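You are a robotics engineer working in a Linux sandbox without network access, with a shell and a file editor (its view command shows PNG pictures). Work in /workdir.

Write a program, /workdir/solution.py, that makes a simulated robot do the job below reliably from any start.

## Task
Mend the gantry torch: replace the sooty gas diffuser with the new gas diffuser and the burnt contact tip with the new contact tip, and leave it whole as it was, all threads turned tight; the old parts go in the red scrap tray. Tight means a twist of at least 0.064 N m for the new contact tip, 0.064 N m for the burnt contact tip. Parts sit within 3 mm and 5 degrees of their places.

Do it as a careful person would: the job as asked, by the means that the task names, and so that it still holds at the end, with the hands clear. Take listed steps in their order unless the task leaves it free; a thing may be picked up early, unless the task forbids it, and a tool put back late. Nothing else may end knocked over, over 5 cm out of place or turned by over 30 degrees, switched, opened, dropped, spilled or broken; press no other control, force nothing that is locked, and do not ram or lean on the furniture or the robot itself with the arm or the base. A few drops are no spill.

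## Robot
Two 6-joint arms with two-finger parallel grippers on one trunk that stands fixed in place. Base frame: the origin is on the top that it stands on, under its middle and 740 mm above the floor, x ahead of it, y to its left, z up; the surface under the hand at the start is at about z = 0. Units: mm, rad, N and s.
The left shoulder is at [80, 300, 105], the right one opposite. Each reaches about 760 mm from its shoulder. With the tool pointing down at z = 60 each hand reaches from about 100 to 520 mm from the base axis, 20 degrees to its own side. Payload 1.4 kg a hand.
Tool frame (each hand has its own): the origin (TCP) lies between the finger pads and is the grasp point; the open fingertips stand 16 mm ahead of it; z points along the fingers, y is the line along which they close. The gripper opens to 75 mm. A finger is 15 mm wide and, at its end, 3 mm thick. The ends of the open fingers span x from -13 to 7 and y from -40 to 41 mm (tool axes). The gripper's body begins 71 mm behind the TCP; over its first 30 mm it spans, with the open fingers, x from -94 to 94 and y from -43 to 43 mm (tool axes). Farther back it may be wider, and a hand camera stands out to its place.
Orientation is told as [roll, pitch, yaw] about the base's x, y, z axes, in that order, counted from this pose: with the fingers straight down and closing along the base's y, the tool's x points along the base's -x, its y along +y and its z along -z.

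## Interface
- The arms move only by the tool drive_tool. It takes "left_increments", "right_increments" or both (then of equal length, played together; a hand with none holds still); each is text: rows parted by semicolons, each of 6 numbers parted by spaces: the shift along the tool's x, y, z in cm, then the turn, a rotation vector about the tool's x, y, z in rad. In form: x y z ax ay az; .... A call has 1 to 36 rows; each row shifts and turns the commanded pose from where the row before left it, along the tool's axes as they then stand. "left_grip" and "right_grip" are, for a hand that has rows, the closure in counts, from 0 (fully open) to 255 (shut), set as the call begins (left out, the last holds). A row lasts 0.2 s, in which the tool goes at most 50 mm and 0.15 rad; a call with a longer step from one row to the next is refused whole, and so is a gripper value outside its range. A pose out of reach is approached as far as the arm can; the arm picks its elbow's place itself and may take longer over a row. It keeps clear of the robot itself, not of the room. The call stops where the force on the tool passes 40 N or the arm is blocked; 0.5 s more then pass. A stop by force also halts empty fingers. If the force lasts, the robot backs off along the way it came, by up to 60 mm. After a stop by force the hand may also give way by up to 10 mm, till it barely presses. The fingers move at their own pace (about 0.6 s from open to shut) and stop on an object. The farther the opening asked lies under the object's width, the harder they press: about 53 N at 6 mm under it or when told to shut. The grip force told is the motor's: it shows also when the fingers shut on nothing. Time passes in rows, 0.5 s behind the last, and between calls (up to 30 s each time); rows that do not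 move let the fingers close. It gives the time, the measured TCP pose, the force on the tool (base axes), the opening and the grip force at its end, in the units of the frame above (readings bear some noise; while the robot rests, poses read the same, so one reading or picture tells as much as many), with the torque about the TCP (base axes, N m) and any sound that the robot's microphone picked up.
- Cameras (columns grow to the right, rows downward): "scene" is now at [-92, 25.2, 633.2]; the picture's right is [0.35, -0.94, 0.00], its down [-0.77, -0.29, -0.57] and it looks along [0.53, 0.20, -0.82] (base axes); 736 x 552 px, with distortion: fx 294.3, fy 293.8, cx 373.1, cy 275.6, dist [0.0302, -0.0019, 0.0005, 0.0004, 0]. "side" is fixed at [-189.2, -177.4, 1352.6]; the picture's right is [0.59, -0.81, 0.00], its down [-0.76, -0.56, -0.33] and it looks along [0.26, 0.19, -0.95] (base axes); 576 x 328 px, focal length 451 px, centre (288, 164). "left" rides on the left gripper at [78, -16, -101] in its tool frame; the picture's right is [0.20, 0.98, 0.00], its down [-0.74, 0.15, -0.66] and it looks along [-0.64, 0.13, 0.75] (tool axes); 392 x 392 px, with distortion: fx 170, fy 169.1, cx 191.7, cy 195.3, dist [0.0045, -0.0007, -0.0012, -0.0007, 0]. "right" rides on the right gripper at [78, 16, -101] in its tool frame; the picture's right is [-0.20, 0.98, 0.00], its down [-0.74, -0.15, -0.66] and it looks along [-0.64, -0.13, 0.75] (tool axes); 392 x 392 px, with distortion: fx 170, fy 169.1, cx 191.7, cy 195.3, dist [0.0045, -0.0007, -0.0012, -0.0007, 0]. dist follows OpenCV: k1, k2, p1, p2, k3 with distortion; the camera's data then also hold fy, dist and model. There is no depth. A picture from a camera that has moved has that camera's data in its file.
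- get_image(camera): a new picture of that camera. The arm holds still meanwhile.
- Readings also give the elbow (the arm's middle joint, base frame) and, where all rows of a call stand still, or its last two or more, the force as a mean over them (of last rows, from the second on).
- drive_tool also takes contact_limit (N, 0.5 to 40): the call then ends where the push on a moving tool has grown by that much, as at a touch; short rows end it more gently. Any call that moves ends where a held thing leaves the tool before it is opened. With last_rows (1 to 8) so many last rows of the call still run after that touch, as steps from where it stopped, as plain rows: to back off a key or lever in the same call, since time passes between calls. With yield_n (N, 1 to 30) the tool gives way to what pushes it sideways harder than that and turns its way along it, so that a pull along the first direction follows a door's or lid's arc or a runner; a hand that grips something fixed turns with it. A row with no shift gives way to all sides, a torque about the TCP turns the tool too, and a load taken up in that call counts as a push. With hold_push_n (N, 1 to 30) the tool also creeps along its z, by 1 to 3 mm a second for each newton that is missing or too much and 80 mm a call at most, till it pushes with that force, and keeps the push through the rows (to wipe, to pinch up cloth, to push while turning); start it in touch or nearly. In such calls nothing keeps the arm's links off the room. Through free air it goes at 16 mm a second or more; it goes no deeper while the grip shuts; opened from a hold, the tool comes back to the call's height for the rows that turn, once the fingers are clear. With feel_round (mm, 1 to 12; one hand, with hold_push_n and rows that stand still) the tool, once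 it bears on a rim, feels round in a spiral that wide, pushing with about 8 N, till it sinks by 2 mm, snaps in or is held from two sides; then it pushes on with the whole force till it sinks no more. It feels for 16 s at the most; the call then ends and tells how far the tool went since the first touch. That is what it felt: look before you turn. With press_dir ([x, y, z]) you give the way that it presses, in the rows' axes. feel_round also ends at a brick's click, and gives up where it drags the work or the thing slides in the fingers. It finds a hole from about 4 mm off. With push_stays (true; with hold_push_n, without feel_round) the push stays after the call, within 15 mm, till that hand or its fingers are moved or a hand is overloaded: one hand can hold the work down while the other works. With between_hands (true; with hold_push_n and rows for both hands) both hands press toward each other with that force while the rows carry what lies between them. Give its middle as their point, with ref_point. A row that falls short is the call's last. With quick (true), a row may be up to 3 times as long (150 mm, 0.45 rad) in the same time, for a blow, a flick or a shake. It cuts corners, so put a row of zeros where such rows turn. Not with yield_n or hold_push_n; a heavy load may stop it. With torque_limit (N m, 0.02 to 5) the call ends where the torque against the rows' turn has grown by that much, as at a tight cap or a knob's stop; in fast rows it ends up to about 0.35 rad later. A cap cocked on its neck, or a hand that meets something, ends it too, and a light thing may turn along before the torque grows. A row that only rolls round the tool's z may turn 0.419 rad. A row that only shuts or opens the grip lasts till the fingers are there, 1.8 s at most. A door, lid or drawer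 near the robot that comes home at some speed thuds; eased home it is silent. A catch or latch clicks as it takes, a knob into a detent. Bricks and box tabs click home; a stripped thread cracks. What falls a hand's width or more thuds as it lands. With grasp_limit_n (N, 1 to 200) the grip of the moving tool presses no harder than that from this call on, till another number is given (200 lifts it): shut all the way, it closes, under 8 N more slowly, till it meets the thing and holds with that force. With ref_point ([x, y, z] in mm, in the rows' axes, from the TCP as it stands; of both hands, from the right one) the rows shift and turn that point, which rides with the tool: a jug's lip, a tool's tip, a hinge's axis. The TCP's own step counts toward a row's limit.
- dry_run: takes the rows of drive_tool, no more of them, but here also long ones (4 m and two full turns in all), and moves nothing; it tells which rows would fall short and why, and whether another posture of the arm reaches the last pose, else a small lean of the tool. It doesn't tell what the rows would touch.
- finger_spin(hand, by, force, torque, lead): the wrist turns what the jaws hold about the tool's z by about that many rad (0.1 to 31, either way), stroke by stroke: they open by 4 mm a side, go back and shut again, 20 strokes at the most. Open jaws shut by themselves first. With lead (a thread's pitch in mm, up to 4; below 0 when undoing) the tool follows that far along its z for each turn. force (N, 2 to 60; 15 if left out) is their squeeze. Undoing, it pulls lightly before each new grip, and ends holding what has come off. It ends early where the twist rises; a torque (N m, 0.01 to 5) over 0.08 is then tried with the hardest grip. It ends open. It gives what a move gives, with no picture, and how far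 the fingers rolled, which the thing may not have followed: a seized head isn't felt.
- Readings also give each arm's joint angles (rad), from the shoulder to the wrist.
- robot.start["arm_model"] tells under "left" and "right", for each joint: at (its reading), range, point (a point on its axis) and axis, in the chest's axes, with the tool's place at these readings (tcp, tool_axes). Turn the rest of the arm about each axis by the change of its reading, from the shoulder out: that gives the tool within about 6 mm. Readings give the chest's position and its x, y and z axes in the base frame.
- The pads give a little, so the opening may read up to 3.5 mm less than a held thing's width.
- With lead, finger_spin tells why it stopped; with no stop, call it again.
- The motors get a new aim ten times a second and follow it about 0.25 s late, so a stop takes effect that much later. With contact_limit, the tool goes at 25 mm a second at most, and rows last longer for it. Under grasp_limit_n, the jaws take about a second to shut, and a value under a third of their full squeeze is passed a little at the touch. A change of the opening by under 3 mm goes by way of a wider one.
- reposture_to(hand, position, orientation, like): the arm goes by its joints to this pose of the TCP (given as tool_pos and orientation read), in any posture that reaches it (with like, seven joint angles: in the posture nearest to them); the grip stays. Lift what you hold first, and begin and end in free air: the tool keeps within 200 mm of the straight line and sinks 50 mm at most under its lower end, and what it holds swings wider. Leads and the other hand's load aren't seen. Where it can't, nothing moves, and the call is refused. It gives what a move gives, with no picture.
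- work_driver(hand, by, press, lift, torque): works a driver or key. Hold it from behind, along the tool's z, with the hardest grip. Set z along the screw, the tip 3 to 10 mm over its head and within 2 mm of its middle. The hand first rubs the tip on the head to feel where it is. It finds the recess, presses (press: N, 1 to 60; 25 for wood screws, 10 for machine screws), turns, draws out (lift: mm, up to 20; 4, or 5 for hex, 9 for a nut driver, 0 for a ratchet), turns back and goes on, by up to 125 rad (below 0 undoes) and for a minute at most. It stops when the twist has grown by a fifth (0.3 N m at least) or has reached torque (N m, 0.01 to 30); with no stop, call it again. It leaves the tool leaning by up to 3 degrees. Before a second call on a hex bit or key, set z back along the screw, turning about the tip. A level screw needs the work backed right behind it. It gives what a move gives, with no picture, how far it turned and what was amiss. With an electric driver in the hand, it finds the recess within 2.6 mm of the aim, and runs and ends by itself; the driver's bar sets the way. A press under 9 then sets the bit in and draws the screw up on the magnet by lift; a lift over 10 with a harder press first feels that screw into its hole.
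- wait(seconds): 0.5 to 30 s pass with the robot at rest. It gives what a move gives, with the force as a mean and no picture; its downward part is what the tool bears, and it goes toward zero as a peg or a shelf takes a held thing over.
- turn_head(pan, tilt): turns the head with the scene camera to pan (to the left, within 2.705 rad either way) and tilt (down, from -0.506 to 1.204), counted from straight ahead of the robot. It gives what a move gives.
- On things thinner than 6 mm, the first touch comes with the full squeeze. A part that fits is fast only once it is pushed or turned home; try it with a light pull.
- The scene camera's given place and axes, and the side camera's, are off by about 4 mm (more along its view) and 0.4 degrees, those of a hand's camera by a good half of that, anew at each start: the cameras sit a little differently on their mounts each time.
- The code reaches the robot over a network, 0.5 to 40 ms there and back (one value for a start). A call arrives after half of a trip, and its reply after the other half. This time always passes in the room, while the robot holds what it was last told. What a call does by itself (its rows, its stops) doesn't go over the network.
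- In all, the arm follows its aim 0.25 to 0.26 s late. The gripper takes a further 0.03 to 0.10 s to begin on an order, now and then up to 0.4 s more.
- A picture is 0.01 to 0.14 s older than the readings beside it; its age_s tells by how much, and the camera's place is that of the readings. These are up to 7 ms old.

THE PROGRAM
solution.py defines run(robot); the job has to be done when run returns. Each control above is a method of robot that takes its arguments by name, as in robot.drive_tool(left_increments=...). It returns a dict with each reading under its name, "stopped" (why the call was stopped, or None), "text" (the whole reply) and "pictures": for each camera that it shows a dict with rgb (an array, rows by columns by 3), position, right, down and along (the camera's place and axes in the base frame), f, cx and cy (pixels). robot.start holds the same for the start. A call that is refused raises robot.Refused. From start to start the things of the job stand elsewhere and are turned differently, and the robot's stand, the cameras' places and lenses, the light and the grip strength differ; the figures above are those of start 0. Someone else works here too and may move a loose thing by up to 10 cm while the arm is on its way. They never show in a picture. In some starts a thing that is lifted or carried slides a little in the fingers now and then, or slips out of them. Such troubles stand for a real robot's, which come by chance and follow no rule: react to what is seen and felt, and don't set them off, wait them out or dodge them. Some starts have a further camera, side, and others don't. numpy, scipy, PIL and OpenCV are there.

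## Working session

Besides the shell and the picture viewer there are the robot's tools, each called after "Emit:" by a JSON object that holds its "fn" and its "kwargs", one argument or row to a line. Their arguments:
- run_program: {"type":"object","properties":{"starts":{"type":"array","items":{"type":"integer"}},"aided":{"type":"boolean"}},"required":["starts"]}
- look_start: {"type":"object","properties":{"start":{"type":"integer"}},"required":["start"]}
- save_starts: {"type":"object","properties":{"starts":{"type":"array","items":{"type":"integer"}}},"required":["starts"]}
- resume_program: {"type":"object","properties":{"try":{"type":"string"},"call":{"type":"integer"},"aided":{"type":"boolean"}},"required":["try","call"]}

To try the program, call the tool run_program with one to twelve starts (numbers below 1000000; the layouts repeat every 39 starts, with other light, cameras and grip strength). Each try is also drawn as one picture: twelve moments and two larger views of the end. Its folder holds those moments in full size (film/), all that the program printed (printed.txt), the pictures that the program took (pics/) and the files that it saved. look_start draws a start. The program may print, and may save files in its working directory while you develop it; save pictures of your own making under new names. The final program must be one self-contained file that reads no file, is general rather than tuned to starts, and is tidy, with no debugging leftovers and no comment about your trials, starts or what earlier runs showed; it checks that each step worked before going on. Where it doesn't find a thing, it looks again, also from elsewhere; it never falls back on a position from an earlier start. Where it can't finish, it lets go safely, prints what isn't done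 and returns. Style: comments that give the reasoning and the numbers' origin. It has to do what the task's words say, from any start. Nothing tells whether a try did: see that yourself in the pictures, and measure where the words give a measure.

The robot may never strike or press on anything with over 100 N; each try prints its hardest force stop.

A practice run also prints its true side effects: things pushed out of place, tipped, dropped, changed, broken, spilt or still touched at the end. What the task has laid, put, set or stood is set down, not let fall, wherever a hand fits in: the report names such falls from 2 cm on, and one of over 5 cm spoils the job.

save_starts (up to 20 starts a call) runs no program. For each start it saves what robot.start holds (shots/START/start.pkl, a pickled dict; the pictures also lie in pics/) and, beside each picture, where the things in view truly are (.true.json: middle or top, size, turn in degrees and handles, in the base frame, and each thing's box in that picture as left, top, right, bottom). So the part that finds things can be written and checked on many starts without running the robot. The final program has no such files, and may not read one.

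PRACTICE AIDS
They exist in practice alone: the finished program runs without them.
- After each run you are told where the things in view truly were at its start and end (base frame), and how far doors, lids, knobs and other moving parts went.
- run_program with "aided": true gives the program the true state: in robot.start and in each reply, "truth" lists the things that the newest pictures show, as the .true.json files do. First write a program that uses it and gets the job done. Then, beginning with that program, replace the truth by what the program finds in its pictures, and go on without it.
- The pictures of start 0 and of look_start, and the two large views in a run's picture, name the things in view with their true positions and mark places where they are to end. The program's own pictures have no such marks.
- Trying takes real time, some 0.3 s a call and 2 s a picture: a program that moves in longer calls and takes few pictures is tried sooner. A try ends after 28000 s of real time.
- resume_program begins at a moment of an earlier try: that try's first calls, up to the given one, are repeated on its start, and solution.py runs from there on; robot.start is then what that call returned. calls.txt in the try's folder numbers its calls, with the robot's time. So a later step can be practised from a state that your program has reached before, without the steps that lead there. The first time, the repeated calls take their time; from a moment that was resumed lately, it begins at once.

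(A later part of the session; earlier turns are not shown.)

```bash
sed -n 1000,1520p /workdir/solution.py
```

```text
        overlap = np.minimum(cover, seen).sum() / np.maximum(cover, seen).sum()
        return self.laid(posture, view, pixel), overlap * (0.8 + 0.2 * (whole * shown).sum() / whole.sum())

    def find(self, view, shown, possible):
        """Looks for the thing among the `shown` pixels, at places for which possible(place) holds.

        In one view a standing part can look like a lying one; so the overlaps of all
        postures add up over the views in which the thing has stayed in its place."""
        likeness = cv2.morphologyEx(self.likeness(view, shown).astype(np.float32), cv2.MORPH_OPEN, disc(1)) * shown
        count, labels, stats, middles = cv2.connectedComponentsWithStats((likeness > 0.5).astype(np.uint8))
        best = 0.62, None, None  # a round blob overlaps a tip's outline by about a half
        for label in 1 + np.flatnonzero(stats[1:, cv2.CC_STAT_AREA] > 20):
            frame = self.laid(self.postures[0], view, middles[label])
            place = carry(frame, self.middle)
            if view.ray(middles[label])[2] > -0.2 or not possible(place):
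                continue
            x, y, width, height, area = stats[label]
            border = max(width, height) // 2 + 4
            corner = np.maximum([x - border, y - border], 0)
            window = np.s_[corner[1]:y + height + border, corner[0]:x + width + border]
            blob = likeness[window] * cv2.dilate((labels[window] == label).astype(np.uint8), np.ones((3, 3)))
            size = painted(view, [carry(frame, piece) for piece in self.pieces], corner, blob.shape).sum()
            if not 0.25 * size < area < 3.5 * size:
                continue
            votes = np.array([self.overlap(view, p, blob, shown[window], corner, 2)[1] for p in self.postures])
            shift = np.nan if self.frame is None else norm((place - self.centre)[:2])
            stayed, strayed = shift < 30, shift > 140  # someone may move a thing by 100 mm
            votes = votes + 0.5 * stayed * self.votes
            frame, overlap = self.overlap(view, self.postures[votes.argmax()], blob, shown[window], corner, 5)
            overlap += 0.08 * stayed - 0.15 * strayed
            overlap -= 0.12 * sum(norm((place - wrong)[:2]) < 20 for wrong in self.refuted)
            best = max(best, (overlap, frame, votes), key=lambda entry: entry[0])
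        if best[1] is not None:
            self.frame, self.votes = best[1:]
        return best[1] is not None


class Box(Thing):
    def __init__(self, name, tone, half, height):
        self.half, self.height = np.array(half, float), height
        super().__init__(name, tone, [Solid(pose(), 0, height, half).outline()],
                         [spun(pose(), np.zeros(3), a) for a in np.radians(np.arange(0, 180, 4))])

    def overlap(self, view, posture, blob, shown, corner, rounds):
        """Labels and holes leave gaps in a box's blob; its hull has none."""
        return super().overlap(view, posture, filled(blob) * shown, shown, corner, rounds)

    def solids(self):
        return [Solid(self.frame, 0, self.height, self.half, 1.0)]


class Tray(Box):
    FLOOR = 4.0

    def solids(self):
        """Four walls of 3 mm."""
        return [Solid(self.frame @ pose(np.r_[(self.half - 1.5) * way, 0]), 0, self.height,
                      self.half * (1 - abs(way)), 2.5)
                for way in np.array([(1, 0), (-1, 0), (0, 1), (0, -1)])]

    @property
    def floor(self):
        return Solid(self.frame, 0, self.FLOOR, self.half)


class Part(Thing):
    """A round part of the torch: its (height, radius) profile, the height of its foot when
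    it is home, the height on it and the width where the fingers hold it, and how far above
    home it rests before it is screwed or pressed on."""

    def __init__(self, name, tone, profile, seat, grip, width, play):
        self.profile, self.seat, self.grip, self.width, self.play = profile, seat, grip, width, play
        self.length, self.radius = np.max(profile, 0)
        rings = [circle(z * UP, r)[0] for z, r in profile]
        lying = pose((0, 0, width / 2), turn(LEFTWARD * np.pi / 2))
        super().__init__(name, tone, [np.vstack(pair) for pair in zip(rings, rings[1:]) if np.ptp(np.vstack(pair)[:, 2])],
                         [pose()] + [spun(lying, np.zeros(3), a) for a in np.radians(np.arange(0, 360, 10))])

    @property
    def home(self):
        return pose(self.seat * UP)

    @property
    def standing(self):
        return self.frame[2, 2] > 0.7

    def solids(self):
        return [Solid(self.frame, 0, self.length, radius=self.radius)]

    def fit_outline(self, view, arm, frame, spread):
        """Fits the outline, but for what the hand hides. `spread` is the doubt of a step about
        the gripped point. Gives the new frame and the number of edges that agree."""
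        into_hand, centre = inverse(arm.hand), pose(self.grip * UP)
        top = self.length - 0.5 if self.blank else np.inf  # a pale rim's inner edge would be taken for its outer

        def edges(moved, reach):
            points, found, normals = turned_edges(view, moved @ inverse(centre), reach, self.profile,
                                                  lambda p: in_hand(carry(into_hand, p), arm.opening, 0.3), top)
            return points - self.grip * UP, found, normals

        step, _, agreeing = match(view, edges, frame @ centre, np.diag(np.r_[spread, 1e-4] ** 2), (8, 6, 4, 3, 2.5), blur=0.7)
        return frame @ centre @ nudge(step) @ inverse(centre), agreeing

    def spheres(self, frame):
        """Spheres along the part and round its rim; a little slim, as it may begin in touch."""
        radius = self.width / 2 - 1
        core = [(0, 0, z, radius) for z in np.linspace(radius + 1, self.length - radius, int(self.length / radius))]
        rim = np.c_[circle(2 * UP, self.profile[0][1] - 2)[0], np.ones(12)]
        spheres = np.vstack([core, rim])
        return np.c_[carry(frame, spheres[:, :3]), spheres[:, 3]]


class BrightTip(Part):
    """The new tip. Where it mirrors the blue plate it is nearly black; so near the plate,
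    black counts as well if it joins on to copper."""

    def likeness(self, view, shown):
        redness, coolness, lightness = tones(view)
        own = self.tone(redness, coolness, lightness)
        near = (painted(view, [Solid(PLATE.frame, 0, 36, PLATE.half, 6).outline()])
                * clear_of(view, [solid.outline() for solid in BLACK_NECK]))
        both = np.maximum(own, near * ramp(lightness, -0.6, -0.9) * ramp(coolness, 1.2, 0.9))
        count, labels = cv2.connectedComponents(cv2.morphologyEx(np.uint8(both * shown > 0.5), cv2.MORPH_OPEN, disc(1)))
        coppery = np.bincount(labels.ravel(), own.ravel(), count) > 0.25 * np.bincount(labels.ravel(), None, count)
        return np.where(coppery[labels], both, own)


class Nozzle(Part):
    """Lying, the nozzle mirrors the ceiling: its back is then hardly redder than the wood, but
    warmer by 0.2 and more, and has a pale gleam along its middle."""

    def likeness(self, view, shown):
        redness, coolness, lightness = tones(view)
        warm = ramp(redness - coolness, 0.1, 0.24) * ramp(redness, 0.02, 0.07) * ramp(redness, 0.85, 0.7)
        own = np.maximum(self.tone(redness, coolness, lightness), warm)
        gleam = ramp(lightness, 0.0, 0.1) * ramp(coolness, 0.3, 0.2)
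        return np.maximum(own, gleam * cv2.morphologyEx(own.astype(np.float32), cv2.MORPH_CLOSE, disc(7)))

    def overlap(self, view, posture, blob, shown, corner, rounds):
        return super().overlap(view, posture, filled(blob) * shown, shown, corner, rounds)


class WhiteRing(Part):
    """The new diffuser. Its outline is much the same standing or lying and its wall takes on
    the wood's tint, but standing it shows a white rim round a dark bore of 14 mm."""

    def overlap(self, view, posture, blob, shown, corner, rounds):
        frame, overlap = super().overlap(view, posture, blob, shown, corner, rounds)
        if posture[2, 2] < 0.5:
            lit = view.colour(view.project([carry(frame, self.middle) + 8 * UP])).mean() > view.rgb[::4, ::4].mean()
            return frame, 0.8 * overlap * lit
        place = carry(frame, self.middle)
        if unit(view.eye - place)[2] < STEEP_SIGHT and self.frame is not None and norm(place - self.centre) < 20:
            return frame, overlap  # the rim is seen edge-on, so the outline in the known place has to do
        shifts = np.mgrid[-7:7.1:0.5, -7:7.1:0.5, :1].reshape(3, -1, 1).transpose(1, 2, 0)
        bore, rim, beyond = [
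            np.log(view.colour(view.project(circle(self.length * UP, r, 16)[0] + shifts, frame)).mean(-1) + 4)
            for r in (5.2, 8.5, 11.8)]
        best = np.argmax((2 * rim - bore - beyond).mean(1))
        contrast = np.percentile(rim[best] - np.maximum(bore[best], beyond[best]), 30)
        return frame @ pose(shifts[best, 0]), 0.95 * ramp(contrast, -0.1, 0.25) * (overlap > 0.4)


TIP = [(0, 3), (7, 3), (7, 6), (28, 6), (28, 5.2), (45, 3)]  # thread, hexagon, cone
DIFFUSER = [(0, 10), (20, 10)]
NOZZLE = [(0, 12.75), (1, 13.75), (57, 13.75), (76, 10.5)]


def find_torch(view):
    """The torch's frame in the frame of a view from the head, or None.

    The plate is the blue patch of its size; the fit of its edges, washers and nozzle tells
    which end is which."""
    blue = cv2.morphologyEx(is_blue(view.rgb).astype(np.uint8), cv2.MORPH_CLOSE, np.ones((5, 5)))
    count, labels, stats, _ = cv2.connectedComponentsWithStats(blue)
    doubt = np.diag(np.array([15, 15, 4, 0.007, 0.007, 0.06]) ** 2)  # the camera's errors, as told
    best = 70, None
    for label in 1 + np.flatnonzero(stats[1:, cv2.CC_STAT_AREA] > 500):
        pixels = np.argwhere(labels == label)[:, ::-1]
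        middle, sides, degrees = cv2.minAreaRect(view.on_level(pixels, PLATE_TOP)[:, :2].astype(np.float32))
        if abs(max(sides) - 215) > 30 or abs(min(sides) - 100) > 30:
            continue
        for angle in np.radians(degrees + 90 * (sides[0] > sides[1]) + np.array([0, 180])):
            torch = pose((*middle, 0), turn(UP * angle)) @ pose(-65 * LEFTWARD)

            def edges(frame, reach):
                return joined([plate_edges(view, frame, reach, lambda p: in_torch(p, 141)),
                               turned_edges(view, frame, reach, [(z + 65, r) for z, r in NOZZLE],
                                            lambda p: p[..., 2] < 0)])

            step, _, agreeing = match(view, edges, torch, doubt, (5, 4, 3, 2.5))
            best = max(best, (agreeing, torch @ nudge(step)), key=lambda entry: entry[0])
    return best[1]


LEAFLET_WIDTH, LEAFLET_HEIGHT, LEAFLET_LEAN, LEAFLET_LIP = 420, 282, 0.35, 4.5


def find_leaflet(view, possible):
    """The standing leaflet as a solid, from the straight line where its paper meets the wood."""
    redness, coolness, lightness = tones(view)
    paper = (coolness > 0.2) & (lightness > 0.1)
    bench = (abs(redness) < 0.1) & (abs(coolness) < 0.15)
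    rows, columns = np.nonzero(paper[:-4] & ~paper[1:-3] & bench[4:])
    points = view.on_level(np.c_[columns, rows + 0.5], 0)
    points = points[[possible(point) for point in points]]
    best = 60, None, None  # its lower edge is some 150 pixels long, the rack's 40
    for angle in np.radians(np.arange(-60, 60, 0.5)):
        depths = points @ turn(UP * angle)[:, 0]
        on_line = abs(depths - depths[:, None]) < 3
        row = on_line[on_line.sum(1).argmax()]
        best = max(best, (row.sum(), angle, points[row]), key=lambda entry: entry[0])
    if best[1] is None:
        return []
    rotation = turn(UP * best[1])
    depths, across, _ = (best[2] @ rotation).T
    across = across[abs(across - np.median(across)) < 0.65 * LEAFLET_WIDTH]
    frame = pose(rotation @ [depths.mean() - LEAFLET_LIP, (across.min() + across.max()) / 2, 0],
                 rotation @ turn(LEFTWARD * LEAFLET_LEAN))
    half_width = LEAFLET_WIDTH - min(np.ptp(across), LEAFLET_WIDTH) / 2  # allows for a hidden end
    return [Solid(frame @ pose(80 * AHEAD), -10, LEAFLET_HEIGHT + 6, (80, half_width), 6)]


# ---------------------------------------------------------------------------
# The work cell: what stands where, looking, and getting about
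# ---------------------------------------------------------------------------

HEADINGS = np.radians(np.arange(-180, 180, 15))


class Cell:
    def __init__(self, robot):
        self.robot = robot
        self.arms = [Arm(robot, name) for name in ("right", "left")]
        # Sizes from the hand cameras' pictures and the jaws' opening. The tips are held on the
        # hexagon, the nozzle on its straight part, the diffuser clear of the seat below it.
        self.nozzle = Nozzle("nozzle", copper, NOZZLE, 65, 52, 27.5, 10)
        self.old_tip = Part("burnt contact tip", soot, TIP, 94, 20, 11, 4)
        self.new_tip = BrightTip("new contact tip", copper, TIP, 94, 20, 11, 4)
        self.old_diffuser = Part("sooty gas diffuser", soot, DIFFUSER, 79, 13, 20, 0)
        self.new_diffuser = WhiteRing("new gas diffuser", grey, DIFFUSER, 79, 13, 20, 0)
        self.tray = Tray("scrap tray", scarlet, (50, 65), 32)
        self.rack = Box("tip rack", grey, (15, 45), 16)
        self.nozzle.blank = [circle(self.nozzle.length * UP, 11.5)[0]]  # its white mouth
        for part in self.nozzle, self.old_tip, self.old_diffuser:
            part.mounted, part.frame = True, part.home
        self.things = [self.tray, self.rack, self.new_tip, self.new_diffuser,
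                       self.nozzle, self.old_tip, self.old_diffuser]
        self.base = self.head = self.overview = None
        self.fixtures, self.leaflet = [], []

    # -- what is where

    def placed(self, *without):
        return [thing for thing in self.things if thing.frame is not None and thing not in without]

    def solids(self, arm, *without):
        """Everything that stands on the bench, as far as it is known, and the arm at rest."""
        return (self.fixtures + self.leaflet + [solid for thing in self.placed(*without) for solid in thing.solids()]
                + [solid for other in self.arms if other is not arm for solid in arm_solids(other)])

    def room(self, arm, *without):
        """The bench ends some 240 mm outside a shoulder at the least, and a wall may follow;
        the hand goes farther out only for a thing that lies there."""
        across = [carry(inverse(self.base), thing.centre)[1] for thing in self.placed()]
        sides = [Solid(self.base @ pose((0, side * (max(530, 170 + max(side * y for y in across)) + 100), 0)),
                       0, 900, (900, 100)) for side in (1, -1)]
        return Room(arm, [BENCH, PLATE] + sides + self.solids(arm, *without))

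    def in_tray(self, part):
        return (isinstance(part, Part) and part.frame is not None and self.tray.frame is not None
                and self.tray.floor.spans(part.centre))

    def on_bench(self, place):
        x, y, _ = carry(inverse(self.base), place)
        return -60 < x < 600 and abs(y) < 600

    def shown(self, view, arm, thing, *riders):
        """The pixels that are not taken up by what is already known, or by the hand itself."""
        without, shades = (thing, *riders), tones(view)
        pieces = [solid.outline() for solid in self.solids(arm, self.rack, *without)
                  if solid not in self.leaflet + BLACK_NECK]
        if self.tray in self.placed(*without) and thing.tone is not soot:
            pieces.append(carry(self.tray.frame, self.tray.pieces[0]))
        if arm:
            hand = arm.hand
            balls = hand_spheres(arm.name, arm.opening)[:-3]
            corners = np.vstack([np.eye(3), -np.eye(3)])
            pieces += [carry(hand, ball[:3] + 1.3 * ball[3] * corners) for ball in balls]
            if arm.load and arm.load not in without:
                pieces += [carry(hand @ arm.held, piece) for piece in arm.load.pieces]
        shown = clear_of(view, pieces)
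        # Copper that shows well within the black neck stands in front of it.
        neck = np.uint8(clear_of(view, [solid.outline() for solid in BLACK_NECK]) == 0)
        before = cv2.erode(neck, disc(3)) * shown * (thing.tone is copper) * (copper(*shades) > 0.5)
        before = cv2.dilate(cv2.morphologyEx(np.uint8(before), cv2.MORPH_OPEN, disc(1)), disc(8))
        shown = shown * np.maximum(1 - neck, before)
        # The leaflet and the rack are white all round. So they end where wood begins, or a dark
        # part that lies on it; the parts in the leaflet's drawings don't touch the wood.
        white = self.leaflet + (self.rack.solids() if self.rack in self.placed(thing) else [])
        insides = [clear_of(view, [solid.outline()]) == 0 for solid in white]
        inside = np.any([neck < 0, *insides], 0)
        bench = wood(*shades) | (thing.tone is not grey) & (thing.tone(*shades) > 0.2)
        bench = cv2.morphologyEx(np.uint8(bench & (shown > 0)), cv2.MORPH_OPEN, np.ones((3, 3)))
        labels = cv2.connectedComponents(bench)[1]
        islands = cv2.connectedComponents(np.uint8(inside & ~np.isin(labels, labels[~inside & (bench > 0)])))[1]
        largest = [np.bincount(islands[mask & (islands > 0)], minlength=1).argmax() for mask in insides]
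        return shown * ((islands == 0) | ~np.isin(islands, largest))

    def sees(self, view, thing, arm=None):
        """Looks for a loose thing in a view, and notes its place."""
        reach = np.inf
        if isinstance(thing, Part):
            reach = 30 * thing.width if arm else reach  # farther off, it is under six pixels wide
            thing.floors = [PLATE, *[tray.floor for tray in self.placed() if tray is self.tray], BENCH]
        before, riders = thing.frame, [part for part in self.things if thing is self.tray and self.in_tray(part)]
        found = thing.find(view, self.shown(view, arm, thing, *riders),
                           lambda place: self.on_bench(place) and norm(place - view.eye) < reach)
        for part in riders:
            part.frame = pose((thing.frame - before)[:3, 3]) @ part.frame
        if found and isinstance(thing, Part) and thing.standing:
            # Against the black neck a part looks longer, and so farther; but it can't be in the neck.
            out = thing.centre * FLAT - np.clip(thing.centre[1], 0, 80) * LEFTWARD
            thing.frame = pose(unit(out) * max(13 + thing.radius - norm(out), 0)) @ thing.frame
        return found

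    def share_seen(self, view, part, frame):
        """How much of a part's outline, were it at `frame`, has the part's colour."""
        cover = painted(view, [carry(frame, piece) for piece in part.pieces])
        cover = cv2.erode(cover, disc(1))
        return (part.tone(*tones(view)) * cover).sum() / (cover.sum() + 1e-9)

    # -- the head camera

    def head_picture(self):
        picture = self.robot.get_image(camera="scene")["pictures"]["scene"]
        return View(picture, given_pose(picture))

    def set_up(self):
        """Clears the head camera's view and ties the world frame to the torch."""
        for arm in self.arms:
            # A hand may begin just in front of the leaflet or just beside it. So it first
            # goes outward and a little back, and only then all the way back and up.
            arm.take(arm.reply)
            aside = pose((-25, 55 * SIDE[arm.name], 0)) @ arm.hand
            arm.move(aside, arm.shoulder @ hand_at((205, 65 * SIDE[arm.name], 85), 0, 0.3))
            arm.get_in_step()
            arm.follow(np.linspace(arm.link, PARKED[arm.name], 6)[1:])
        for pan in 0, 0.4, -0.4:
            self.robot.turn_head(pan=pan, tilt=1.0)
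            view = self.head_picture()
            torch = find_torch(view)
            if torch is not None:
                break
        else:
            raise Trouble("the torch is not to be seen")
        self.head = inverse(torch)
        self.base = inverse(pose(torch[:3, 3] * FLAT, turn(UP * turn_of(torch[:3, :3])[2])))
        self.fixtures = TORCH + robot_solids(self.base)
        for arm in self.arms:
            arm.shoulder = self.base @ arm.shoulder_in_base
        view.frame = self.head @ view.frame
        self.survey(view)

    def survey(self, view=None):
        """Finds the leaflet and all loose things afresh. What is not seen is taken to have stayed."""
        if view is None:
            self.park()
            view = self.head_picture()
            view.frame = self.head @ view.frame
        self.overview = view
        self.leaflet = find_leaflet(view, self.on_bench) or self.leaflet
        loose = [thing for thing in self.things if not thing.mounted
                 and all(thing is not arm.load for arm in self.arms)]
        return [thing for thing in loose if self.sees(view, thing)]

    def free_spots(self, arm, part):
        """Bare places on the bench, best first: apart from other things, handy to arm and torch."""
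        spots = carry(self.base, np.mgrid[50:430:25, -400:401:25, :1].reshape(3, -1).T)
        pixels = self.overview.project(spots[:, None] + np.vstack([circle((0, 0, 0), r)[0] for r in (10, 22, 34)]))
        bare = map_coordinates(1.0 * wood(*tones(self.overview)), pixels.T[::-1], order=0).min(0)
        room = Room(arm, [PLATE] + self.solids(arm, part))
        others = [thing.centre for thing in self.placed(part) if isinstance(thing, Part) and not thing.mounted]
        scored = []
        for spot in spots[bare > 0]:
            gap = room.gaps(np.array([[*spot + 10 * UP, 0]])).min()
            apart = min([norm(spot - centre) for centre in others] + [150])
            if gap > 40:
                scored.append((0.35 * norm(spot) + 0.4 * abs(norm((spot - arm.shoulder[:3, 3]) * FLAT) - 330)
                               - 1.5 * min(gap, 70) - apart, spot))
        return [spot for _, spot in sorted(scored, key=lambda entry: entry[0])]

    # -- getting about

    def spheres(self, arm):
        spheres = hand_spheres(arm.name, arm.opening)
        return np.vstack([spheres, arm.load.spheres(arm.held)]) if arm.load else spheres

    def travel(self, arm, hand, *then, margin=0.0, slack=0.0):
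        """Takes the hand to a pose if there is a way, also on to the poses `then` and `slack`
        mm round the last of them, for the corrections to come."""
        path = self.room(arm).route(arm.angles_for(hand), self.spheres(arm), margin)
        around = [pose(shift) @ last for last in then[-1:] for shift in circle(-slack * UP, slack, 4)[0]]
        if path is None or not arm.allows(path, [*then, *around]):
            return False
        arm.trail.append([*path[::-1], arm.link])
        arm.follow(path)
        return True

    def park(self):
        """Where no direct way is found, an arm goes back the way it came until there is one."""
        for arm in self.arms:
            while not is_parked(arm):
                path = self.room(arm).route(PARKED[arm.name], self.spheres(arm))
                if path is not None and arm.allows(path, []):
                    arm.follow(path)
                    break
                if not arm.trail:
                    raise Trouble(f"the {arm.name} arm has no way back")
                arm.follow(arm.trail.pop())
            arm.trail.clear()

    def vantage(self, arm, target, height, used=(), margin=0.0):
        """Takes the hand to where its camera has the target well clear of the fingers, from a
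        heading far from the `used` ones. False if it can't."""
        room, spheres, options = self.room(arm), self.spheres(arm), []
        # The picture is free from -0.15 to 0.65 rad off the fingers' direction.
        for lean, slant, drop in product((0.32, 0.45, 0.6), (0.3, 0.17, 0.05), (0, 35)):
            eye = (hand_at((height - drop) * UP, 0, lean) @ arm.mount)[:3, 3]
            back = eye[0] + eye[2] * np.tan(lean + slant)
            for heading in HEADINGS:
                hand = hand_at(target + (height - drop) * UP - back * turn(UP * heading)[:, 0], heading, lean)
                novelty = min([abs(wrapped(heading - other)) for other in used] + [1.0])
                options.append((room.cost(hand, spheres, margin) + 8 * (lean - slant) + drop / 12 - 12 * novelty, hand))
        options = sorted((o for o in options if np.isfinite(o[0])), key=lambda option: option[0])
        return any(self.travel(arm, hand, margin=margin) for _, hand in options[:12])

    # -- the hand cameras

    def look(self, arm):
        """A picture from the hand. Whatever it shows of the plate corrects the arm's errors."""
        view = arm.picture()
        self.sight_torch(arm, view)
        return view

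    def sight_torch(self, arm, view):
        slopes = arm.camera_slopes()
        doubt = slopes @ arm.doubt @ slopes.T
        start = np.zeros(6) if arm.sighted else rough_torch(view, doubt)
        if start is None:
            return False
        top = max([101] + [part.seat + part.length for part in self.things if part.mounted])
        into_hand = inverse(arm.hand)

        def edges(torch, reach):
            return plate_edges(view, torch, reach, lambda points: in_torch(points, top)
                               | in_hand(carry(into_hand @ torch, points), arm.opening))

        near = np.trace(doubt[:3, :3]) < 2.5**2
        step, covariance, agreeing = match(view, edges, np.eye(4), doubt,
                                           (4, 3, 2.5) if near else (8, 6, 4, 3, 2.5), start)
        # A whole view of the plate gives some 150 edges; a first fit must have most of them.
        if agreeing < (40 if arm.sighted else 90):
            return False
        view.frame = inverse(nudge(step)) @ view.frame
        arm.learn(view.frame, covariance)
        arm.sighted = True
        return True

    def calibrate(self, arm):
        """The readings are off by degrees and centimetres. Views of the plate from three
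        headings measure that; until the first is fitted, the hand keeps 45 mm from everything."""
        self.park()
        used, views, fingers = [], 0, False
        for _ in range(7):
            height, margin = ((150 + 25 * (views == 1), 10) if arm.sighted else (215, 45))
            if not self.vantage(arm, 55 * LEFTWARD, height, used, margin):
                break
            used.append(heading_of(arm.hand))
            view = arm.picture()
            fingers = fingers or arm.find_fingers(view)
            views += self.sight_torch(arm, view)
            if fingers and views >= 3:
                arm.calibrated = True
                return
        raise Trouble(f"the {arm.name} hand's camera gets no good view of the plate")

    def search(self, thing, maybe_mounted=False):
        """Finds a loose thing: with the head camera, else with the hands' cameras, first
        round the torch, which hides what stands behind it, then all over the bench."""
        if thing in self.survey():
            return
        grid = carry(self.base, [(x, y, 0) for y in (-150, 150, -380, 380) for x in (300, 130, 450)])
        for target, count in [(np.zeros(3), 2), *((place, 1) for place in grid)]:
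            for arm in sorted(self.arms, key=lambda arm: norm(arm.shoulder[:3, 3] - target))[:count]:
                used = []
                while len(used) < count and not arm.load and self.vantage(arm, target, 175, used, 5):
                    used.append(heading_of(arm.hand))
                    view = self.look(arm)
                    if maybe_mounted and count > 1 and self.share_seen(view, thing, raised(thing.home, 3)) > 0.6:
                        thing.mounted, thing.frame = True, raised(thing.home, thing.play)
                    if thing.mounted or self.sees(view, thing, arm) and self.confirm(thing, used[-1:]):
                        return self.park()
                self.park()
        thing.refuted.clear()  # one of those may have been the right place after all
        raise Trouble(f"the {thing.name} is not to be found")

    def confirm(self, thing, used):
        """A half-hidden part that stands can look like one that lies farther off. So the hands
        look at its place from new headings, until two views agree."""
        for arm in sorted(self.arms, key=lambda arm: (is_parked(arm), norm(arm.shoulder[:3, 3] - thing.centre))):
            for _ in range(2):
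                before = thing.centre
                if arm.load or not self.vantage(arm, before * FLAT, 165, used, 5):
                    break
                used = [*used, heading_of(arm.hand)]
                if self.sees(self.look(arm), thing, arm) and norm(thing.centre - before) < 8:
                    return True
            self.park()
        thing.refuted.append(thing.centre)
        thing.frame = None
```

```bash
sed -n 1520,1830p /workdir/solution.py
```

```text
        thing.frame = None
        return False


# ---------------------------------------------------------------------------
# Handling the parts
# ---------------------------------------------------------------------------

# Where a part's axis crosses the pads (tool frame). A lying tip is too thin for the deep grip;
# the corner grip is for one that stands close against something.
DEEP_GRIP, SHALLOW_GRIP, CORNER_GRIP = np.array([(-1, 0, 8), (1, 0, 12.5), (-2, 0, 11.5)])
# The fingers' angle to the part's axis, best first. A lean of 0.28 keeps the wrist off its
# limit. A lying part is held slantwise, so that the hand is still above it once it is upright.
UPRIGHT_LEANS = (0.28, 0.42, 0.15, 0.56, 0.7, 0.85, 1.0)
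CORNER_LEANS = (0.72, 0.85)  # from 0.7 on, the fingers' slanting edge stays behind their tips
RAISING_LEANS = (1.05, 1.2, 1.35)
LYING_LEANS = (-1.3, 1.85, -1.1, 2.0, 2.15, 1.35, 2.3)
SLACKS = (9, 3)  # mm; friction's lead puts the command up to 8 mm beyond the hand
GRIP_FORCE = 30  # N; the nozzle's O-rings take 12 N to pull

Way = namedtuple("Way", "cost spin hand hover")
Plan = namedtuple("Plan", "cost arm held opening way arc", defaults=[()])


class Replan(Trouble):
    """A closer look has shown a thing to lie otherwise; its new place is known."""


def about_axis(angle):
    return pose(rotation=turn(UP * angle))


def grips_on(part, leans, point=DEEP_GRIP):
    """A part's poses in the tool frame."""
    return [inverse(hand_at(part.grip * UP, 0, lean) @ pose(-point)) for lean in leans]


class Handler(Cell):
    def ways(self, room, part, frame, held, opening, twist=0.0):
        """The ways to hold a part at `frame`, spun about its axis, each with a hover pose to
        come from; cheapest first. With `twist`, the hand must be free to turn that much more."""
        shut = hand_spheres(room.arm.name, part.width)
        both = np.vstack([shut, hand_spheres(room.arm.name, opening)])
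        on_torch = frame[2, 3] > 50
        # Where the part already lies, it can't be in the way of anything.
        counts = [not on_torch and (frame is not part.frame or room.gaps(sphere[None]).min() > 0)
                  for sphere in part.spheres(frame)]
        spheres = np.vstack([both, part.spheres(held)[counts]])
        ways = []
        for spin in HEADINGS:
            hand = frame @ about_axis(spin) @ inverse(held)
            if abs(hand[2, 1]) > 0.12:  # the jaws stay level
                continue
            # A part that has slid deep between the fingers can be let go a little above its place.
            cost = room.cost(hand if on_torch or frame is part.frame else raised(hand, 3), spheres)
            if twist and np.isfinite(cost):
                cost += 0.3 * room.cost(about_axis(twist) @ hand, spheres)
            if not np.isfinite(cost):
                continue
            if on_torch:  # straight up, till the part and the open fingers are clear of the rest
                exits = [(0.0, UP * (97 if part is self.nozzle else 48))]
            else:  # straight up, or back along the fingers and up
                exits = [(back + (75 - length) / 5, length * unit(UP - back * hand[:3, 2]))
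                         for back in (0, 0.5, 1.7) for length in (75, 50)]
            best = np.inf, None
            for extra, away in exits:
                if extra < best[0]:
                    extra += np.mean([room.cost(pose(share * away) @ hand, spheres) for share in (0.25, 0.55, 1)])
                    best = min(best, (extra, away), key=lambda entry: entry[0])
            if best[1] is not None:
                ways.append(Way(cost + best[0], spin, hand, pose(best[1]) @ hand))
        return sorted(ways, key=lambda way: way.cost)

    def plans(self, part, grips, goals, twist=0.0):
        """The ways to take a part so that it can be brought to one of goals(arm), cheapest first."""
        plans, rooms = [], [self.room(arm, part) for arm in self.arms]
        for rank, held in enumerate(grips):
            for room in rooms:
                for opening, narrow in (part.width + 18, 0), (part.width + 9, 6):
                    picks = self.ways(room, part, part.frame, held, opening)
                    if picks:
                        break
                places = picks and next(filter(None, (self.ways(room, part, goal, held, part.width + 10, twist)
                                                      for goal in goals(room.arm))), None)
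                for pick in picks if places else ():
                    # The nozzle is to keep its turn, so it wants the same spin at both ends.
                    place = min(way.cost + 15 * (part is self.nozzle and way.spin != pick.spin) for way in places)
                    blind = 20 * sum(room.hides(part.centre, hand) for hand in (pick.hover, pick.hand))
                    plans.append(Plan(pick.cost + place + narrow + blind * (not part.mounted) + 4 * rank,
                                      room.arm, held, opening, pick))
            if rank and len(plans) > 3 and min(plan.cost for plan in plans) < 4 * rank + 16:
                break
        return sorted(plans, key=lambda plan: plan.cost)

    def approach(self, part, plans):
        """Brings an open hand to the hover pose of the first plan that the robot allows."""
        for slack, plan in product(SLACKS, plans[:15]):
            if any(arm is not plan.arm and not is_parked(arm) for arm in self.arms):
                self.park()
            if abs(plan.arm.opening - plan.opening) > 2:
                plan.arm.jaws(plan.opening)
            if self.travel(plan.arm, plan.way.hover, *plan.arc[::-1], plan.way.hand, slack=slack):
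                return plan
        raise Trouble(f"no hand gets at the {part.name}")

    def shut_on(self, arm, part, force=GRIP_FORCE):
        arm.jaws(0, force)
        self.check_grip(arm, part)

    def check_grip(self, arm, part):
        if not arm.holds(part):
            raise Trouble(f"the {part.name} is not in the fingers")

    def lift(self, arm, part, hover, stride=12.0):
        """Takes a gripped part away; from here on it counts as the arm's load."""
        held = inverse(arm.hand) @ part.frame
        # The pads have centred it and set it parallel to themselves.
        axis = unit(held[:3, 2] * [1, 0, 1])
        arm.held = pose(carry(held, part.grip * UP) * [1, 0, 1] - part.grip * axis,
                        np.c_[np.cross(LEFTWARD, axis), LEFTWARD, axis])
        arm.load, part.frame, part.mounted = part, None, False
        self.taken_from = heading_of(arm.hand)
        arm.move(hover, stride=stride, free=False)
        self.check_grip(arm, part)

    def measure_load(self, arm, view):
        """Fits the held part's place between the pads. It may have slid farther than one fit
        reaches, so fits start from several places along its axis. The nozzle's O-rings may also
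        have tilted it; a picture tells that to some 0.05 rad, so it is believed from 0.09 rad on."""
        part, before = arm.load, arm.hand @ arm.held
        fits = [part.fit_outline(view, arm, before @ pose(slid * UP), (0.7, 0.4, 2.5, 0.005, 0.005))
                for slid in (0, -4, -8, -12, 4)]
        merits = [agreeing * (0.2 + self.share_seen(view, part, frame)) for frame, agreeing in fits]
        frame, agreeing = fits[np.argmax(merits * np.array([1.25, 1, 1, 1, 1]))]
        if part is self.nozzle:
            tilted, more = part.fit_outline(view, arm, frame, (1.0, 0.4, 3.0, 0.005, 0.1))
            if norm(tilted[:3, 2] - before[:3, 2]) > 0.09:
                frame, agreeing = tilted, more
        if agreeing > 15:
            arm.held = inverse(arm.hand) @ frame

    def pick_up(self, part, plans):
        """Takes a loose part. It is looked for again from the hover pose and from just above it,
        since only there the arm's errors cancel, and since someone may have moved it."""
        plan = self.approach(part, plans)
        arm, planned = plan.arm, part.frame
        away = plan.way.hover[:3, 3] - plan.way.hand[:3, 3]
        near = np.clip((part.length - part.grip + 16 if part.standing else 30) / away[2], 0.35, 0.8)

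        def aim():
            change = part.frame @ inverse(planned)
            if norm(part.centre - carry(planned, part.middle)) > 20 or norm(turn_of(change[:3, :3])) > 0.4:
                raise Replan(f"the {part.name} lies otherwise than it seemed")
            return change @ plan.way.hand

        if not self.sees(self.look(arm), part, arm):
            part.refuted.append(part.centre)
            part.frame = None
            raise Trouble(f"the {part.name} is no longer there")
        arm.move(pose(near * away) @ aim(), stride=10.0)
        view = self.look(arm)
        if unit(view.eye - part.centre)[2] > STEEP_SIGHT:
            self.sees(view, part, arm)
        # At a lying part the fingertips end on the bench, and stick there; so they are trimmed above it.
        hand, short = aim(), 0 if part.standing else 5
        arm.move(pose(short * away / away[2]) @ hand, stride=10.0)
        arm.settle(raised(hand, short), 0.8, carry(plan.held, part.grip * UP), height=1.0)
        if short:
            arm.move(hand, stride=3.0, free=False)
        self.shut_on(arm, part)
        self.lift(arm, part, pose(away) @ arm.hand)
        return arm

    def take_off(self, part, plans):
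        """Pulls the nozzle or a diffuser off the torch."""
        plan = self.approach(part, plans)
        arm, way = plan.arm, plan.way
        self.look(arm)
        self.grip_on_torch(arm, part, way.hand, plan.held)
        self.lift(arm, part, way.hover)
        if arm.hand[2, 3] < way.hover[2, 3] - 8:
            raise Trouble(f"the {part.name} does not come off")
        return arm

    def grip_on_torch(self, arm, part, hand, held, force=GRIP_FORCE):
        arm.move(hand, stride=10.0)
        arm.settle(hand, 0.7, carry(held, part.grip * UP))
        try:
            self.shut_on(arm, part, force)
        except Trouble:
            part.mounted, part.frame = False, None
            raise

    def bring(self, arm, goals, twist=0.0, count=1):
        """Carries the load to hover over one of the goal frames; gives the frame, the way and a view."""
        part, room = arm.load, self.room(arm)
        goals = iter(goals)
        while True:
            batch = [goal for _, goal in zip(range(count), goals)]
            if not batch:
                raise Trouble(f"the {part.name} can't be brought to its place")
            options = [(way.cost + 15 * (part is self.nozzle and abs(wrapped(way.spin - self.taken_from)) > 0.15), goal, way)
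                       for goal in batch for way in self.ways(room, part, goal, arm.held, part.width + 10, twist)]
            for slack, (_, goal, way) in product(SLACKS, sorted(options, key=lambda option: option[0])[:8]):
                if self.travel(arm, way.hover, way.hand, slack=slack):
                    self.check_grip(arm, part)
                    view = self.look(arm)
                    self.measure_load(arm, view)
                    return goal, way, view

    def let_go(self, arm, part, away):
        """Lets the joints' push fall off, opens and withdraws."""
        arm.follow([arm.link], free=False)
        arm.jaws(part.width + 13)
        arm.load = None
        arm.move(pose(away) @ arm.hand, stride=12.0)

    def set_down(self, arm, goal, way):
        """Lowers the load onto a level. The aim lies 3 mm deeper, for the arm's errors; the
        soft joints make a light touch of it."""
        part = arm.load
        hand = goal @ about_axis(way.spin) @ inverse(arm.held)
        arm.move(raised(hand, 12), stride=12.0)
        arm.move(raised(hand, -3), stride=4.0, free=False)
        self.check_grip(arm, part)
        part.frame, part.votes = pose((arm.hand @ arm.held)[:3, 3] * FLAT + goal[2, 3] * UP, goal[:3, :3]), 0
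        self.let_go(arm, part, way.hover[:3, 3] - way.hand[:3, 3])

    def spots_for(self, arm, part, postures, count=6):
        for spot in self.free_spots(arm, part)[:3 * count:3]:
            for posture in postures:
                yield pose(spot - carry(posture, part.middle) * FLAT) @ posture

    def put_aside(self, arm):
        part = arm.load
        self.set_down(arm, *self.bring(arm, self.spots_for(arm, part, part.postures[:1] + part.postures[1::3]))[:2])

    def stages(self, part, grips, goals, twist):
        """Frames on open bench from which a part can go straight to its goal, best first."""
        now, scored = part.frame, []
        postures = part.postures[:1] if part.standing else part.postures[1::3]
        for frame in [frame for arm in self.arms for frame in self.spots_for(arm, part, postures, 2)]:
            part.frame = frame
            scored += [(plan.cost, frame) for plan in self.plans(part, grips[:3], goals, twist)[:1]]
        part.frame = now
        return [frame for _, frame in sorted(scored, key=lambda entry: entry[0])]

    def fetch(self, part, goals, upright=True, twist=0.0):
        """Gets a loose part into a hand that can bring it to one of goals(arm). Where no grip
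        suits both places, the part is first laid out on open bench."""
        for _ in range(5):
            self.park()
            if part.standing:
                grips = level = grips_on(part, UPRIGHT_LEANS) + grips_on(part, CORNER_LEANS, CORNER_GRIP)
            else:
                point = DEEP_GRIP if part.width > 15 else SHALLOW_GRIP
                level = grips_on(part, LYING_LEANS, point)
                grips = grips_on(part, RAISING_LEANS, point) if upright else level
            try:
                plans = self.plans(part, grips, goals, twist)
                if plans:
                    return self.pick_up(part, plans)
                stages = self.stages(part, grips, goals, twist)
                plans = self.plans(part, level, lambda arm: stages)
                if not plans:  # perhaps it lies otherwise than it seemed
                    if not self.confirm(part, []):
                        self.search(part)
                    continue
                arm = self.pick_up(part, plans)
                self.set_down(arm, *self.bring(arm, stages, count=8)[:2])
            except Replan:
                self.rise()
        raise Trouble(f"no good grip on the {part.name} is found")

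    def rise(self):
        """Takes any hand that is down among things straight up."""
        for arm in self.arms:
            if not (is_parked(arm) and arm.in_step):
                hand = arm.hand
                over_torch = norm(hand[:2, 3]) < 40
                top = (222 if arm.load is self.nozzle else 175) if over_torch else 95
                for height in np.arange(top - hand[2, 3], 5, -15):
                    if in_range(arm.angles_for(raised(hand, height))):
                        arm.move(raised(hand, height), stride=12.0, free=False)
                        break
                if not arm.in_step:
                    arm.get_in_step()


# ---------------------------------------------------------------------------
# The job
# ---------------------------------------------------------------------------

HOLDER_TOP = 101.0
PITCH = 1.0  # mm; a right-hand thread of four turns
FIRST_TWIST = -np.radians(45)
# Places to try for an opening, in steps along and across the hand's heading. The camera
# measures a held part well across its line of sight, less well along it.
HOPS = [(0, 0), (0, 0), (1, 0), (-1, 0), (0, 0), (2, 0), (-2, 0), (0, 1), (0, -1),
        (1, 1), (-1, -1), (1, -1), (-1, 1), (3, 0), (-3, 0)]
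HOP = 1.7  # mm; the chamfers catch a part from about 1.4 mm off
# Squeezed with 22 N, the hexagon slips round in the pads near 0.3 N m, which spares the
# thread. The twist is read to about 0.03 N m, so one that reads 0.17 N m over the joints'
# friction is well above the 0.064 N m that are asked.
TIGHTENING_FORCE, TIGHT_TWIST = 22, 0.17


class Job(Handler):
    # -- threads

    def turning_plans(self, part, way_round, goals=None):
```

```bash
sed -n 1830,2180p /workdir/solution.py
```

```text
    def turning_plans(self, part, way_round, goals=None):
        """Plans whose arc turns the tip by two flats, or by one where there is no room for that."""
        plans, opening = [], part.width + 17
        for rank, held in enumerate(grips_on(part, (0.28, 0.42, 0.18))):
            for arm in self.arms:
                room = self.room(arm, part)
                ways = {way.spin: way for way in self.ways(room, part, part.frame, held, opening)}
                stranded = goals and not any(self.ways(room, part, goal, held, opening) for goal in goals(arm))
                for first, steps in np.ndindex(len(HEADINGS), 9):
                    arc = [ways.get(HEADINGS[(first + way_round * i) % len(HEADINGS)]) for i in range(steps + 1)]
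                    if steps in (4, 8) and all(arc):
                        cost = np.mean([way.cost for way in arc]) + 3 * rank + 25 * (steps == 4) + 60 * bool(stranded)
                        plans.append(Plan(cost, arm, held, opening, arc[0], [way.hand for way in arc]))
        return sorted(plans, key=lambda plan: plan.cost)

    def holds_fast(self, arm):
        """A light pull: a thread keeps the hand within a millimetre, else it rises by 4 to 8."""
        arm.follow([arm.link], free=False)
        before = arm.hand
        arm.move(raised(before, 8), stride=4.0, free=False)
        return arm.hand[2, 3] - before[2, 3] < 2.8

    def swing_back(self, plan, arc):
        plan.arm.jaws(plan.opening)
        plan.arm.move(*arc[::-1], stride=35.0)

    def unscrew(self, part, goals):
        """Turns the tip out stroke by stroke, and ends holding it."""
        plan = self.approach(part, self.turning_plans(part, 1, goals))
        arm, planned = plan.arm, part.frame[2, 3]
        gain = PITCH * (len(plan.arc) - 1) / len(HEADINGS)
        for stroke in range(int(8 * PITCH / gain)):
            arc = [raised(hand, part.frame[2, 3] - planned) for hand in plan.arc]
            if stroke % 4 == 0:
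                self.look(arm)
            self.grip_on_torch(arm, part, arc[0], plan.held)
            arm.move(*[raised(hand, gain) for hand in arc[1:]], stride=35.0, free=False)
            part.frame = raised(part.frame, min(gain, part.seat + part.play - part.frame[2, 3]))
            if part.frame[2, 3] > part.seat + 2.5:
                held = inverse(arm.hand) @ part.frame
                if not self.holds_fast(arm):
                    part.frame = arm.hand @ held
                    self.lift(arm, part, raised(arc[-1], 45))
                    return arm
            arm.follow([arm.link], free=False)
            self.swing_back(plan, arc[:-1])
        raise Trouble(f"the {part.name} does not come out")

    def tighten(self, part):
        """Turns the tip in until two strokes in a row meet the twist of its seat."""
        plan = self.approach(part, self.turning_plans(part, -1))
        arm, planned, felt = plan.arm, part.frame[2, 3], 0
        gain = PITCH * (len(plan.arc) - 1) / len(HEADINGS)

        def twist_at(hand):
            arm.move(hand, stride=35.0, free=False)
            return arm.reply[arm.name + "_ft_torque"][2]

        self.look(arm)
        arm.move(plan.arc[0], stride=10.0)
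        friction = max(np.mean([twist_at(hand) for hand in plan.arc[1:]]), 0.03)  # with open jaws
        self.swing_back(plan, plan.arc[:-1])
        for stroke in range(int(8 * PITCH / gain)):
            arc = [raised(hand, part.frame[2, 3] - planned) for hand in plan.arc]
            if stroke % 4 == 3:
                self.look(arm)
            overdue = stroke * gain > part.play + 1  # then the pads may be slipping early
            self.grip_on_torch(arm, part, arc[0], plan.held, TIGHTENING_FORCE * (1.6 if overdue else 1))
            if part.frame[2, 3] > part.seat + 1.2:
                step = len(arc) - 1
                arm.move(*[raised(hand, -1.5) for hand in arc[1:]], stride=35.0, free=False)
            else:  # the twist shows for some 20 degrees before the hexagon slips; it is read every 15
                for step in range(1, len(arc)):
                    twist = twist_at(raised(arc[step], -1.5)) - friction
                    if twist > TIGHT_TWIST:
                        break
                felt = felt + 1 if twist > TIGHT_TWIST else 0
            part.frame = raised(part.frame, max(-gain, part.seat - part.frame[2, 3]))
            if felt == 2:
                arm.jaws(plan.opening)
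                arm.move(raised(arm.hand, 45), stride=12.0)
                return arm
            self.swing_back(plan, arc[:step])
        raise Trouble(f"the {part.name} does not get tight")

    # -- putting parts on

    def foot_height(self, arm):
        return (arm.hand @ arm.held)[2, 3]

    def tries(self, arm, entry, depth, twist=0.0):
        """Brings the load over the torch and lowers it at one place after another, aiming
        `depth` below the height `entry` at which it may catch. Yields each time, with the
        hand's pose for its foot at height 0."""
        part = arm.load
        _, way, _ = self.bring(arm, [part.home], twist)
        clear = max(entry, *(other.seat + other.length for other in self.things if other.mounted), HOLDER_TOP) + 5
        for count, offset in enumerate(HOPS):
            if count in (5, 10):  # it may have slid since it was measured
                arm.move(raised(arm.hand, way.hover[2, 3] - arm.hand[2, 3]), stride=10.0)
                self.measure_load(arm, self.look(arm))
            hand = about_axis(way.spin) @ pose((*HOP * np.array(offset), 0)) @ inverse(arm.held)
            if count % 5 == 0:
                arm.move(raised(hand, clear), stride=10.0)
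                self.look(arm)
                arm.settle(raised(hand, clear), 0.8, arm.held[:3, 3])
            arm.move(raised(hand, entry + 4), stride=10.0)
            arm.settle(raised(hand, entry + 4), 0.5, arm.held[:3, 3], height=1.2)
            arm.move(raised(hand, entry - depth), stride=3.0, free=False)
            self.check_grip(arm, part)
            stopped_at = self.foot_height(arm)
            yield hand
            if count < 2 and abs(stopped_at - entry) < 4:
                # It stood on the rim, whose height is known. That tells where it sits along the
                # camera's line of sight (doubt 2 mm; the height is felt to 0.5 mm).
                sight = unit(carry(arm.held, part.middle) - arm.mount[:3, 3])
                rise = sight @ hand[2, :3]
                arm.held = pose(sight * (entry - stopped_at) * rise / (rise**2 + (0.5 / 2) ** 2)) @ arm.held
            arm.move(raised(arm.hand, entry + 5 - self.foot_height(arm)), stride=4.0, free=False)
        raise Trouble(f"the {part.name} does not go on")

    def leave_mounted(self, arm):
        part = arm.load
        part.mounted, part.frame = True, raised(part.home, part.play)
        self.let_go(arm, part, 55 * UP)

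    def slide_on(self, arm, entry):
        """Slides the diffuser or the nozzle down the torch until it rests."""
        part = arm.load
        rest, jams = part.seat + part.play, 0
        for hand in self.tries(arm, entry, 8):
            if self.foot_height(arm) < entry - 3.5:
                arm.move(raised(hand, rest - 3), stride=4.0, free=False)
                if self.foot_height(arm) < rest + 5:
                    return self.leave_mounted(arm)
                jams += 1
                if jams == 4:  # it is held aslant, and wants a fresh grip
                    raise Trouble(f"the {part.name} jams on the way down")

    def start_thread(self, arm):
        """Sets the tip into the holder and turns it, until a pull shows that the thread has it."""
        for hand in self.tries(arm, HOLDER_TOP, 7, FIRST_TWIST):
            if norm((arm.hand @ arm.held - hand @ arm.held)[:2, 3]) > 3.2:
                continue  # it has skidded along the rim
            arm.move(*[about_axis(FIRST_TWIST * i / 3) @ raised(hand, HOLDER_TOP - 7) for i in (1, 2, 3)], free=False)
            if self.holds_fast(arm):
                return self.leave_mounted(arm)

    def press_home(self, part):
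        """Takes a fresh, centred grip and presses the nozzle over its O-rings. The joints give,
        so the aim goes ever deeper: one step beyond the snap, or to twice the rings' force."""
        plan = self.approach(part, self.plans(part, grips_on(part, (0.15, 0.28, 0.42)), lambda arm: [part.home]))
        arm, hand = plan.arm, plan.way.hand
        self.look(arm)
        self.grip_on_torch(arm, part, hand, plan.held, 40)
        snapped = False
        for depth in range(14, 50, 5):
            arm.move(raised(hand, -depth), stride=4.0, free=False)
            if snapped or arm.reply[arm.name + "_ft_force"][2] > 24:
                break
            snapped = "snap" in arm.reply["text"]
        snapped = snapped or "snap" in arm.reply["text"]
        self.let_go(arm, part, 55 * UP)
        return arm, snapped

    # -- the steps; each takes up from wherever an earlier go at it ended

    def locate(self, part):
        """Brings the knowledge of the bench up to date, and finds the part if it is lost."""
        if part.frame is not None:
            self.survey()
            return
        try:
            self.search(part, self.lost_over_torch)
        except Trouble:
            if part is not self.old_diffuser:
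                raise
            self.uncover(part)

    def uncover(self, part):
        """The diffuser sits loose inside the nozzle, which can take it along to the bench and
        then stands over it. So the nozzle is set somewhere else."""
        self.locate(self.nozzle)
        arm = self.fetch(self.nozzle, lambda arm: self.spots_for(arm, self.nozzle, [pose()]))
        part.frame = pose((arm.hand @ arm.held)[:3, 3] * FLAT)
        self.put_aside(arm)
        self.search(part)

    def check_on_torch(self, arm, part, expected):
        share = self.share_seen(self.look(arm), part, part.frame if expected else part.home)
        if (share > 0.5) != expected:
            part.mounted, part.frame = False, None
            raise Trouble(f"the {part.name} is {'not' if expected else 'still'} on the torch")

    def take_nozzle_off(self):
        part = self.nozzle
        self.locate(part)
        if part.mounted:
            plans = self.plans(part, grips_on(part, UPRIGHT_LEANS[:4]), lambda arm: self.spots_for(arm, part, [pose()]))
            self.put_aside(self.take_off(part, plans))
            self.search(part)

    def tray_spots(self, arm, part):
        """Places in the tray for a part, standing or lying as it is now."""
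        frame = arm.hand @ arm.held if arm.load is part else part.frame
        return [self.tray.frame @ pose((0, y, Tray.FLOOR) - carry(posture, part.middle) * FLAT) @ posture
                for y in (-30, 30, 0) for posture in (part.postures[:1] if frame[2, 2] > 0.7 else part.postures[1::6])]

    def scrap(self, part):
        self.locate(part)
        if self.tray.frame is None:
            self.search(self.tray)
        if self.in_tray(part):
            return

        def goals(arm):
            return self.tray_spots(arm, part)

        if not part.mounted:
            arm = self.fetch(part, goals, upright=False)
        elif part is self.old_tip:
            arm = self.unscrew(part, goals)
        else:
            arm = self.take_off(part, self.plans(part, grips_on(part, UPRIGHT_LEANS[:4]), goals))
        for _ in range(4):
            goal, way, view = self.bring(arm, goals(arm), count=len(goals(arm)))
            expected = self.tray.frame
            if not self.sees(view, self.tray, arm):
                self.search(self.tray)
            elif norm((self.tray.frame - expected)[:3, 3]) < 8:
                break
        else:
            raise Trouble("the scrap tray is not where it seemed")
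        self.set_down(arm, goal, way)
        self.check_scrapped(arm, part)

    def check_scrapped(self, arm, part):
        view = self.look(arm)
        floor = painted(view, [Solid(pose(part.frame[:3, 3]), 0, 10, radius=40).outline()])
        size = painted(view, [carry(part.frame, piece) for piece in part.pieces]).sum()
        share = (soot(*tones(view)) * floor * self.shown(view, arm, part)).sum() / size
        if share < 0.2:
            part.frame = None
            raise Trouble(f"the {part.name} is not seen in the tray")

    def fit_diffuser(self):
        part = self.new_diffuser
        self.locate(part)
        if not part.mounted:
            arm = self.fetch(part, lambda arm: [part.home])
            self.slide_on(arm, HOLDER_TOP)
            self.check_on_torch(arm, part, True)

    def fit_tip(self):
        part = self.new_tip
        self.locate(part)
        if not part.mounted:
            self.start_thread(self.fetch(part, lambda arm: [part.home], twist=FIRST_TWIST))
            self.park()
        self.check_on_torch(self.tighten(part), part, True)

    def fit_nozzle(self):
        part = self.nozzle
        self.locate(part)
        if not part.mounted:
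            self.slide_on(self.fetch(part, lambda arm: [part.home]), self.new_diffuser.seat + 20)
            self.park()
        arm, snapped = self.press_home(part)
        frame, agreeing = part.fit_outline(self.look(arm), arm, raised(part.home, 3), (0.5, 0.5, 6, 0.01, 0.01))
        proud = max(frame[2, 3] - part.seat, 0)  # a picture tells it to some 2 mm
        part.frame = raised(part.home, proud)
        if agreeing < 30:
            self.check_on_torch(arm, part, True)
        if proud > (5 if snapped else 2.5):
            raise Trouble("the nozzle is not home")

    def finish(self):
        """A last look at the bench, in case someone has taken the scrap out again."""
        self.scrap(self.old_tip)
        self.scrap(self.old_diffuser)
        self.park()

    def recover(self):
        """After trouble: whatever is still held is set down, and the arms are parked."""
        if self.base is None:
            return
        reply = self.robot.wait(seconds=1.5)  # jaws that have lost their part are shut by then
        for arm in self.arms:
            arm.take(reply)
            near_torch = norm(arm.hand[:2, 3]) < 40
            if not is_parked(arm):
                self.lost_over_torch = near_torch
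                arm.troubled.append(arm.link)
            if arm.load and not arm.holds(arm.load):
                arm.load = None
            if not arm.load and arm.opening < 40 and (near_torch or arm.hand[2, 3] < 60):
                arm.jaws(arm.opening + 14)
        self.rise()
        self.park()
        for arm in self.arms:
            if arm.load:
                self.put_aside(arm)
        self.park()

    def prepare(self):
        if self.base is None:
            self.set_up()
        for arm in self.arms:
            if not arm.calibrated:
                self.calibrate(arm)
        for thing in self.tray, self.new_tip, self.new_diffuser:
            if thing.frame is None:
                self.search(thing)

    def attempt(self, name, step):
        for count in range(6):
            try:
                if count:
                    self.recover()
                step()
                return True
            except (Trouble, self.robot.Refused) as trouble:
                print(f"Trouble in the step '{name}': {trouble}")
        return False

    def run(self):
        self.lost_over_torch = False
        steps = [("find the torch, the tray and the new parts", self.prepare),
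                 ("take the nozzle off", self.take_nozzle_off),
                 ("put the burnt contact tip in the scrap tray", lambda: self.scrap(self.old_tip)),
                 ("put the sooty gas diffuser in the scrap tray", lambda: self.scrap(self.old_diffuser)),
                 ("fit the new gas diffuser", self.fit_diffuser),
                 ("screw the new contact tip in tight", self.fit_tip),
                 ("put the nozzle back on", self.fit_nozzle),
                 ("check the scrap and take the hands clear", self.finish)]
        for index, (name, step) in enumerate(steps):
            if not self.attempt(name, step):
                self.attempt("let go safely", self.recover)
                print("Not done:", "; ".join(name for name, _ in steps[index:]))
                return
        print("The torch is mended.")


def run(robot):
    Job(robot).run()
```

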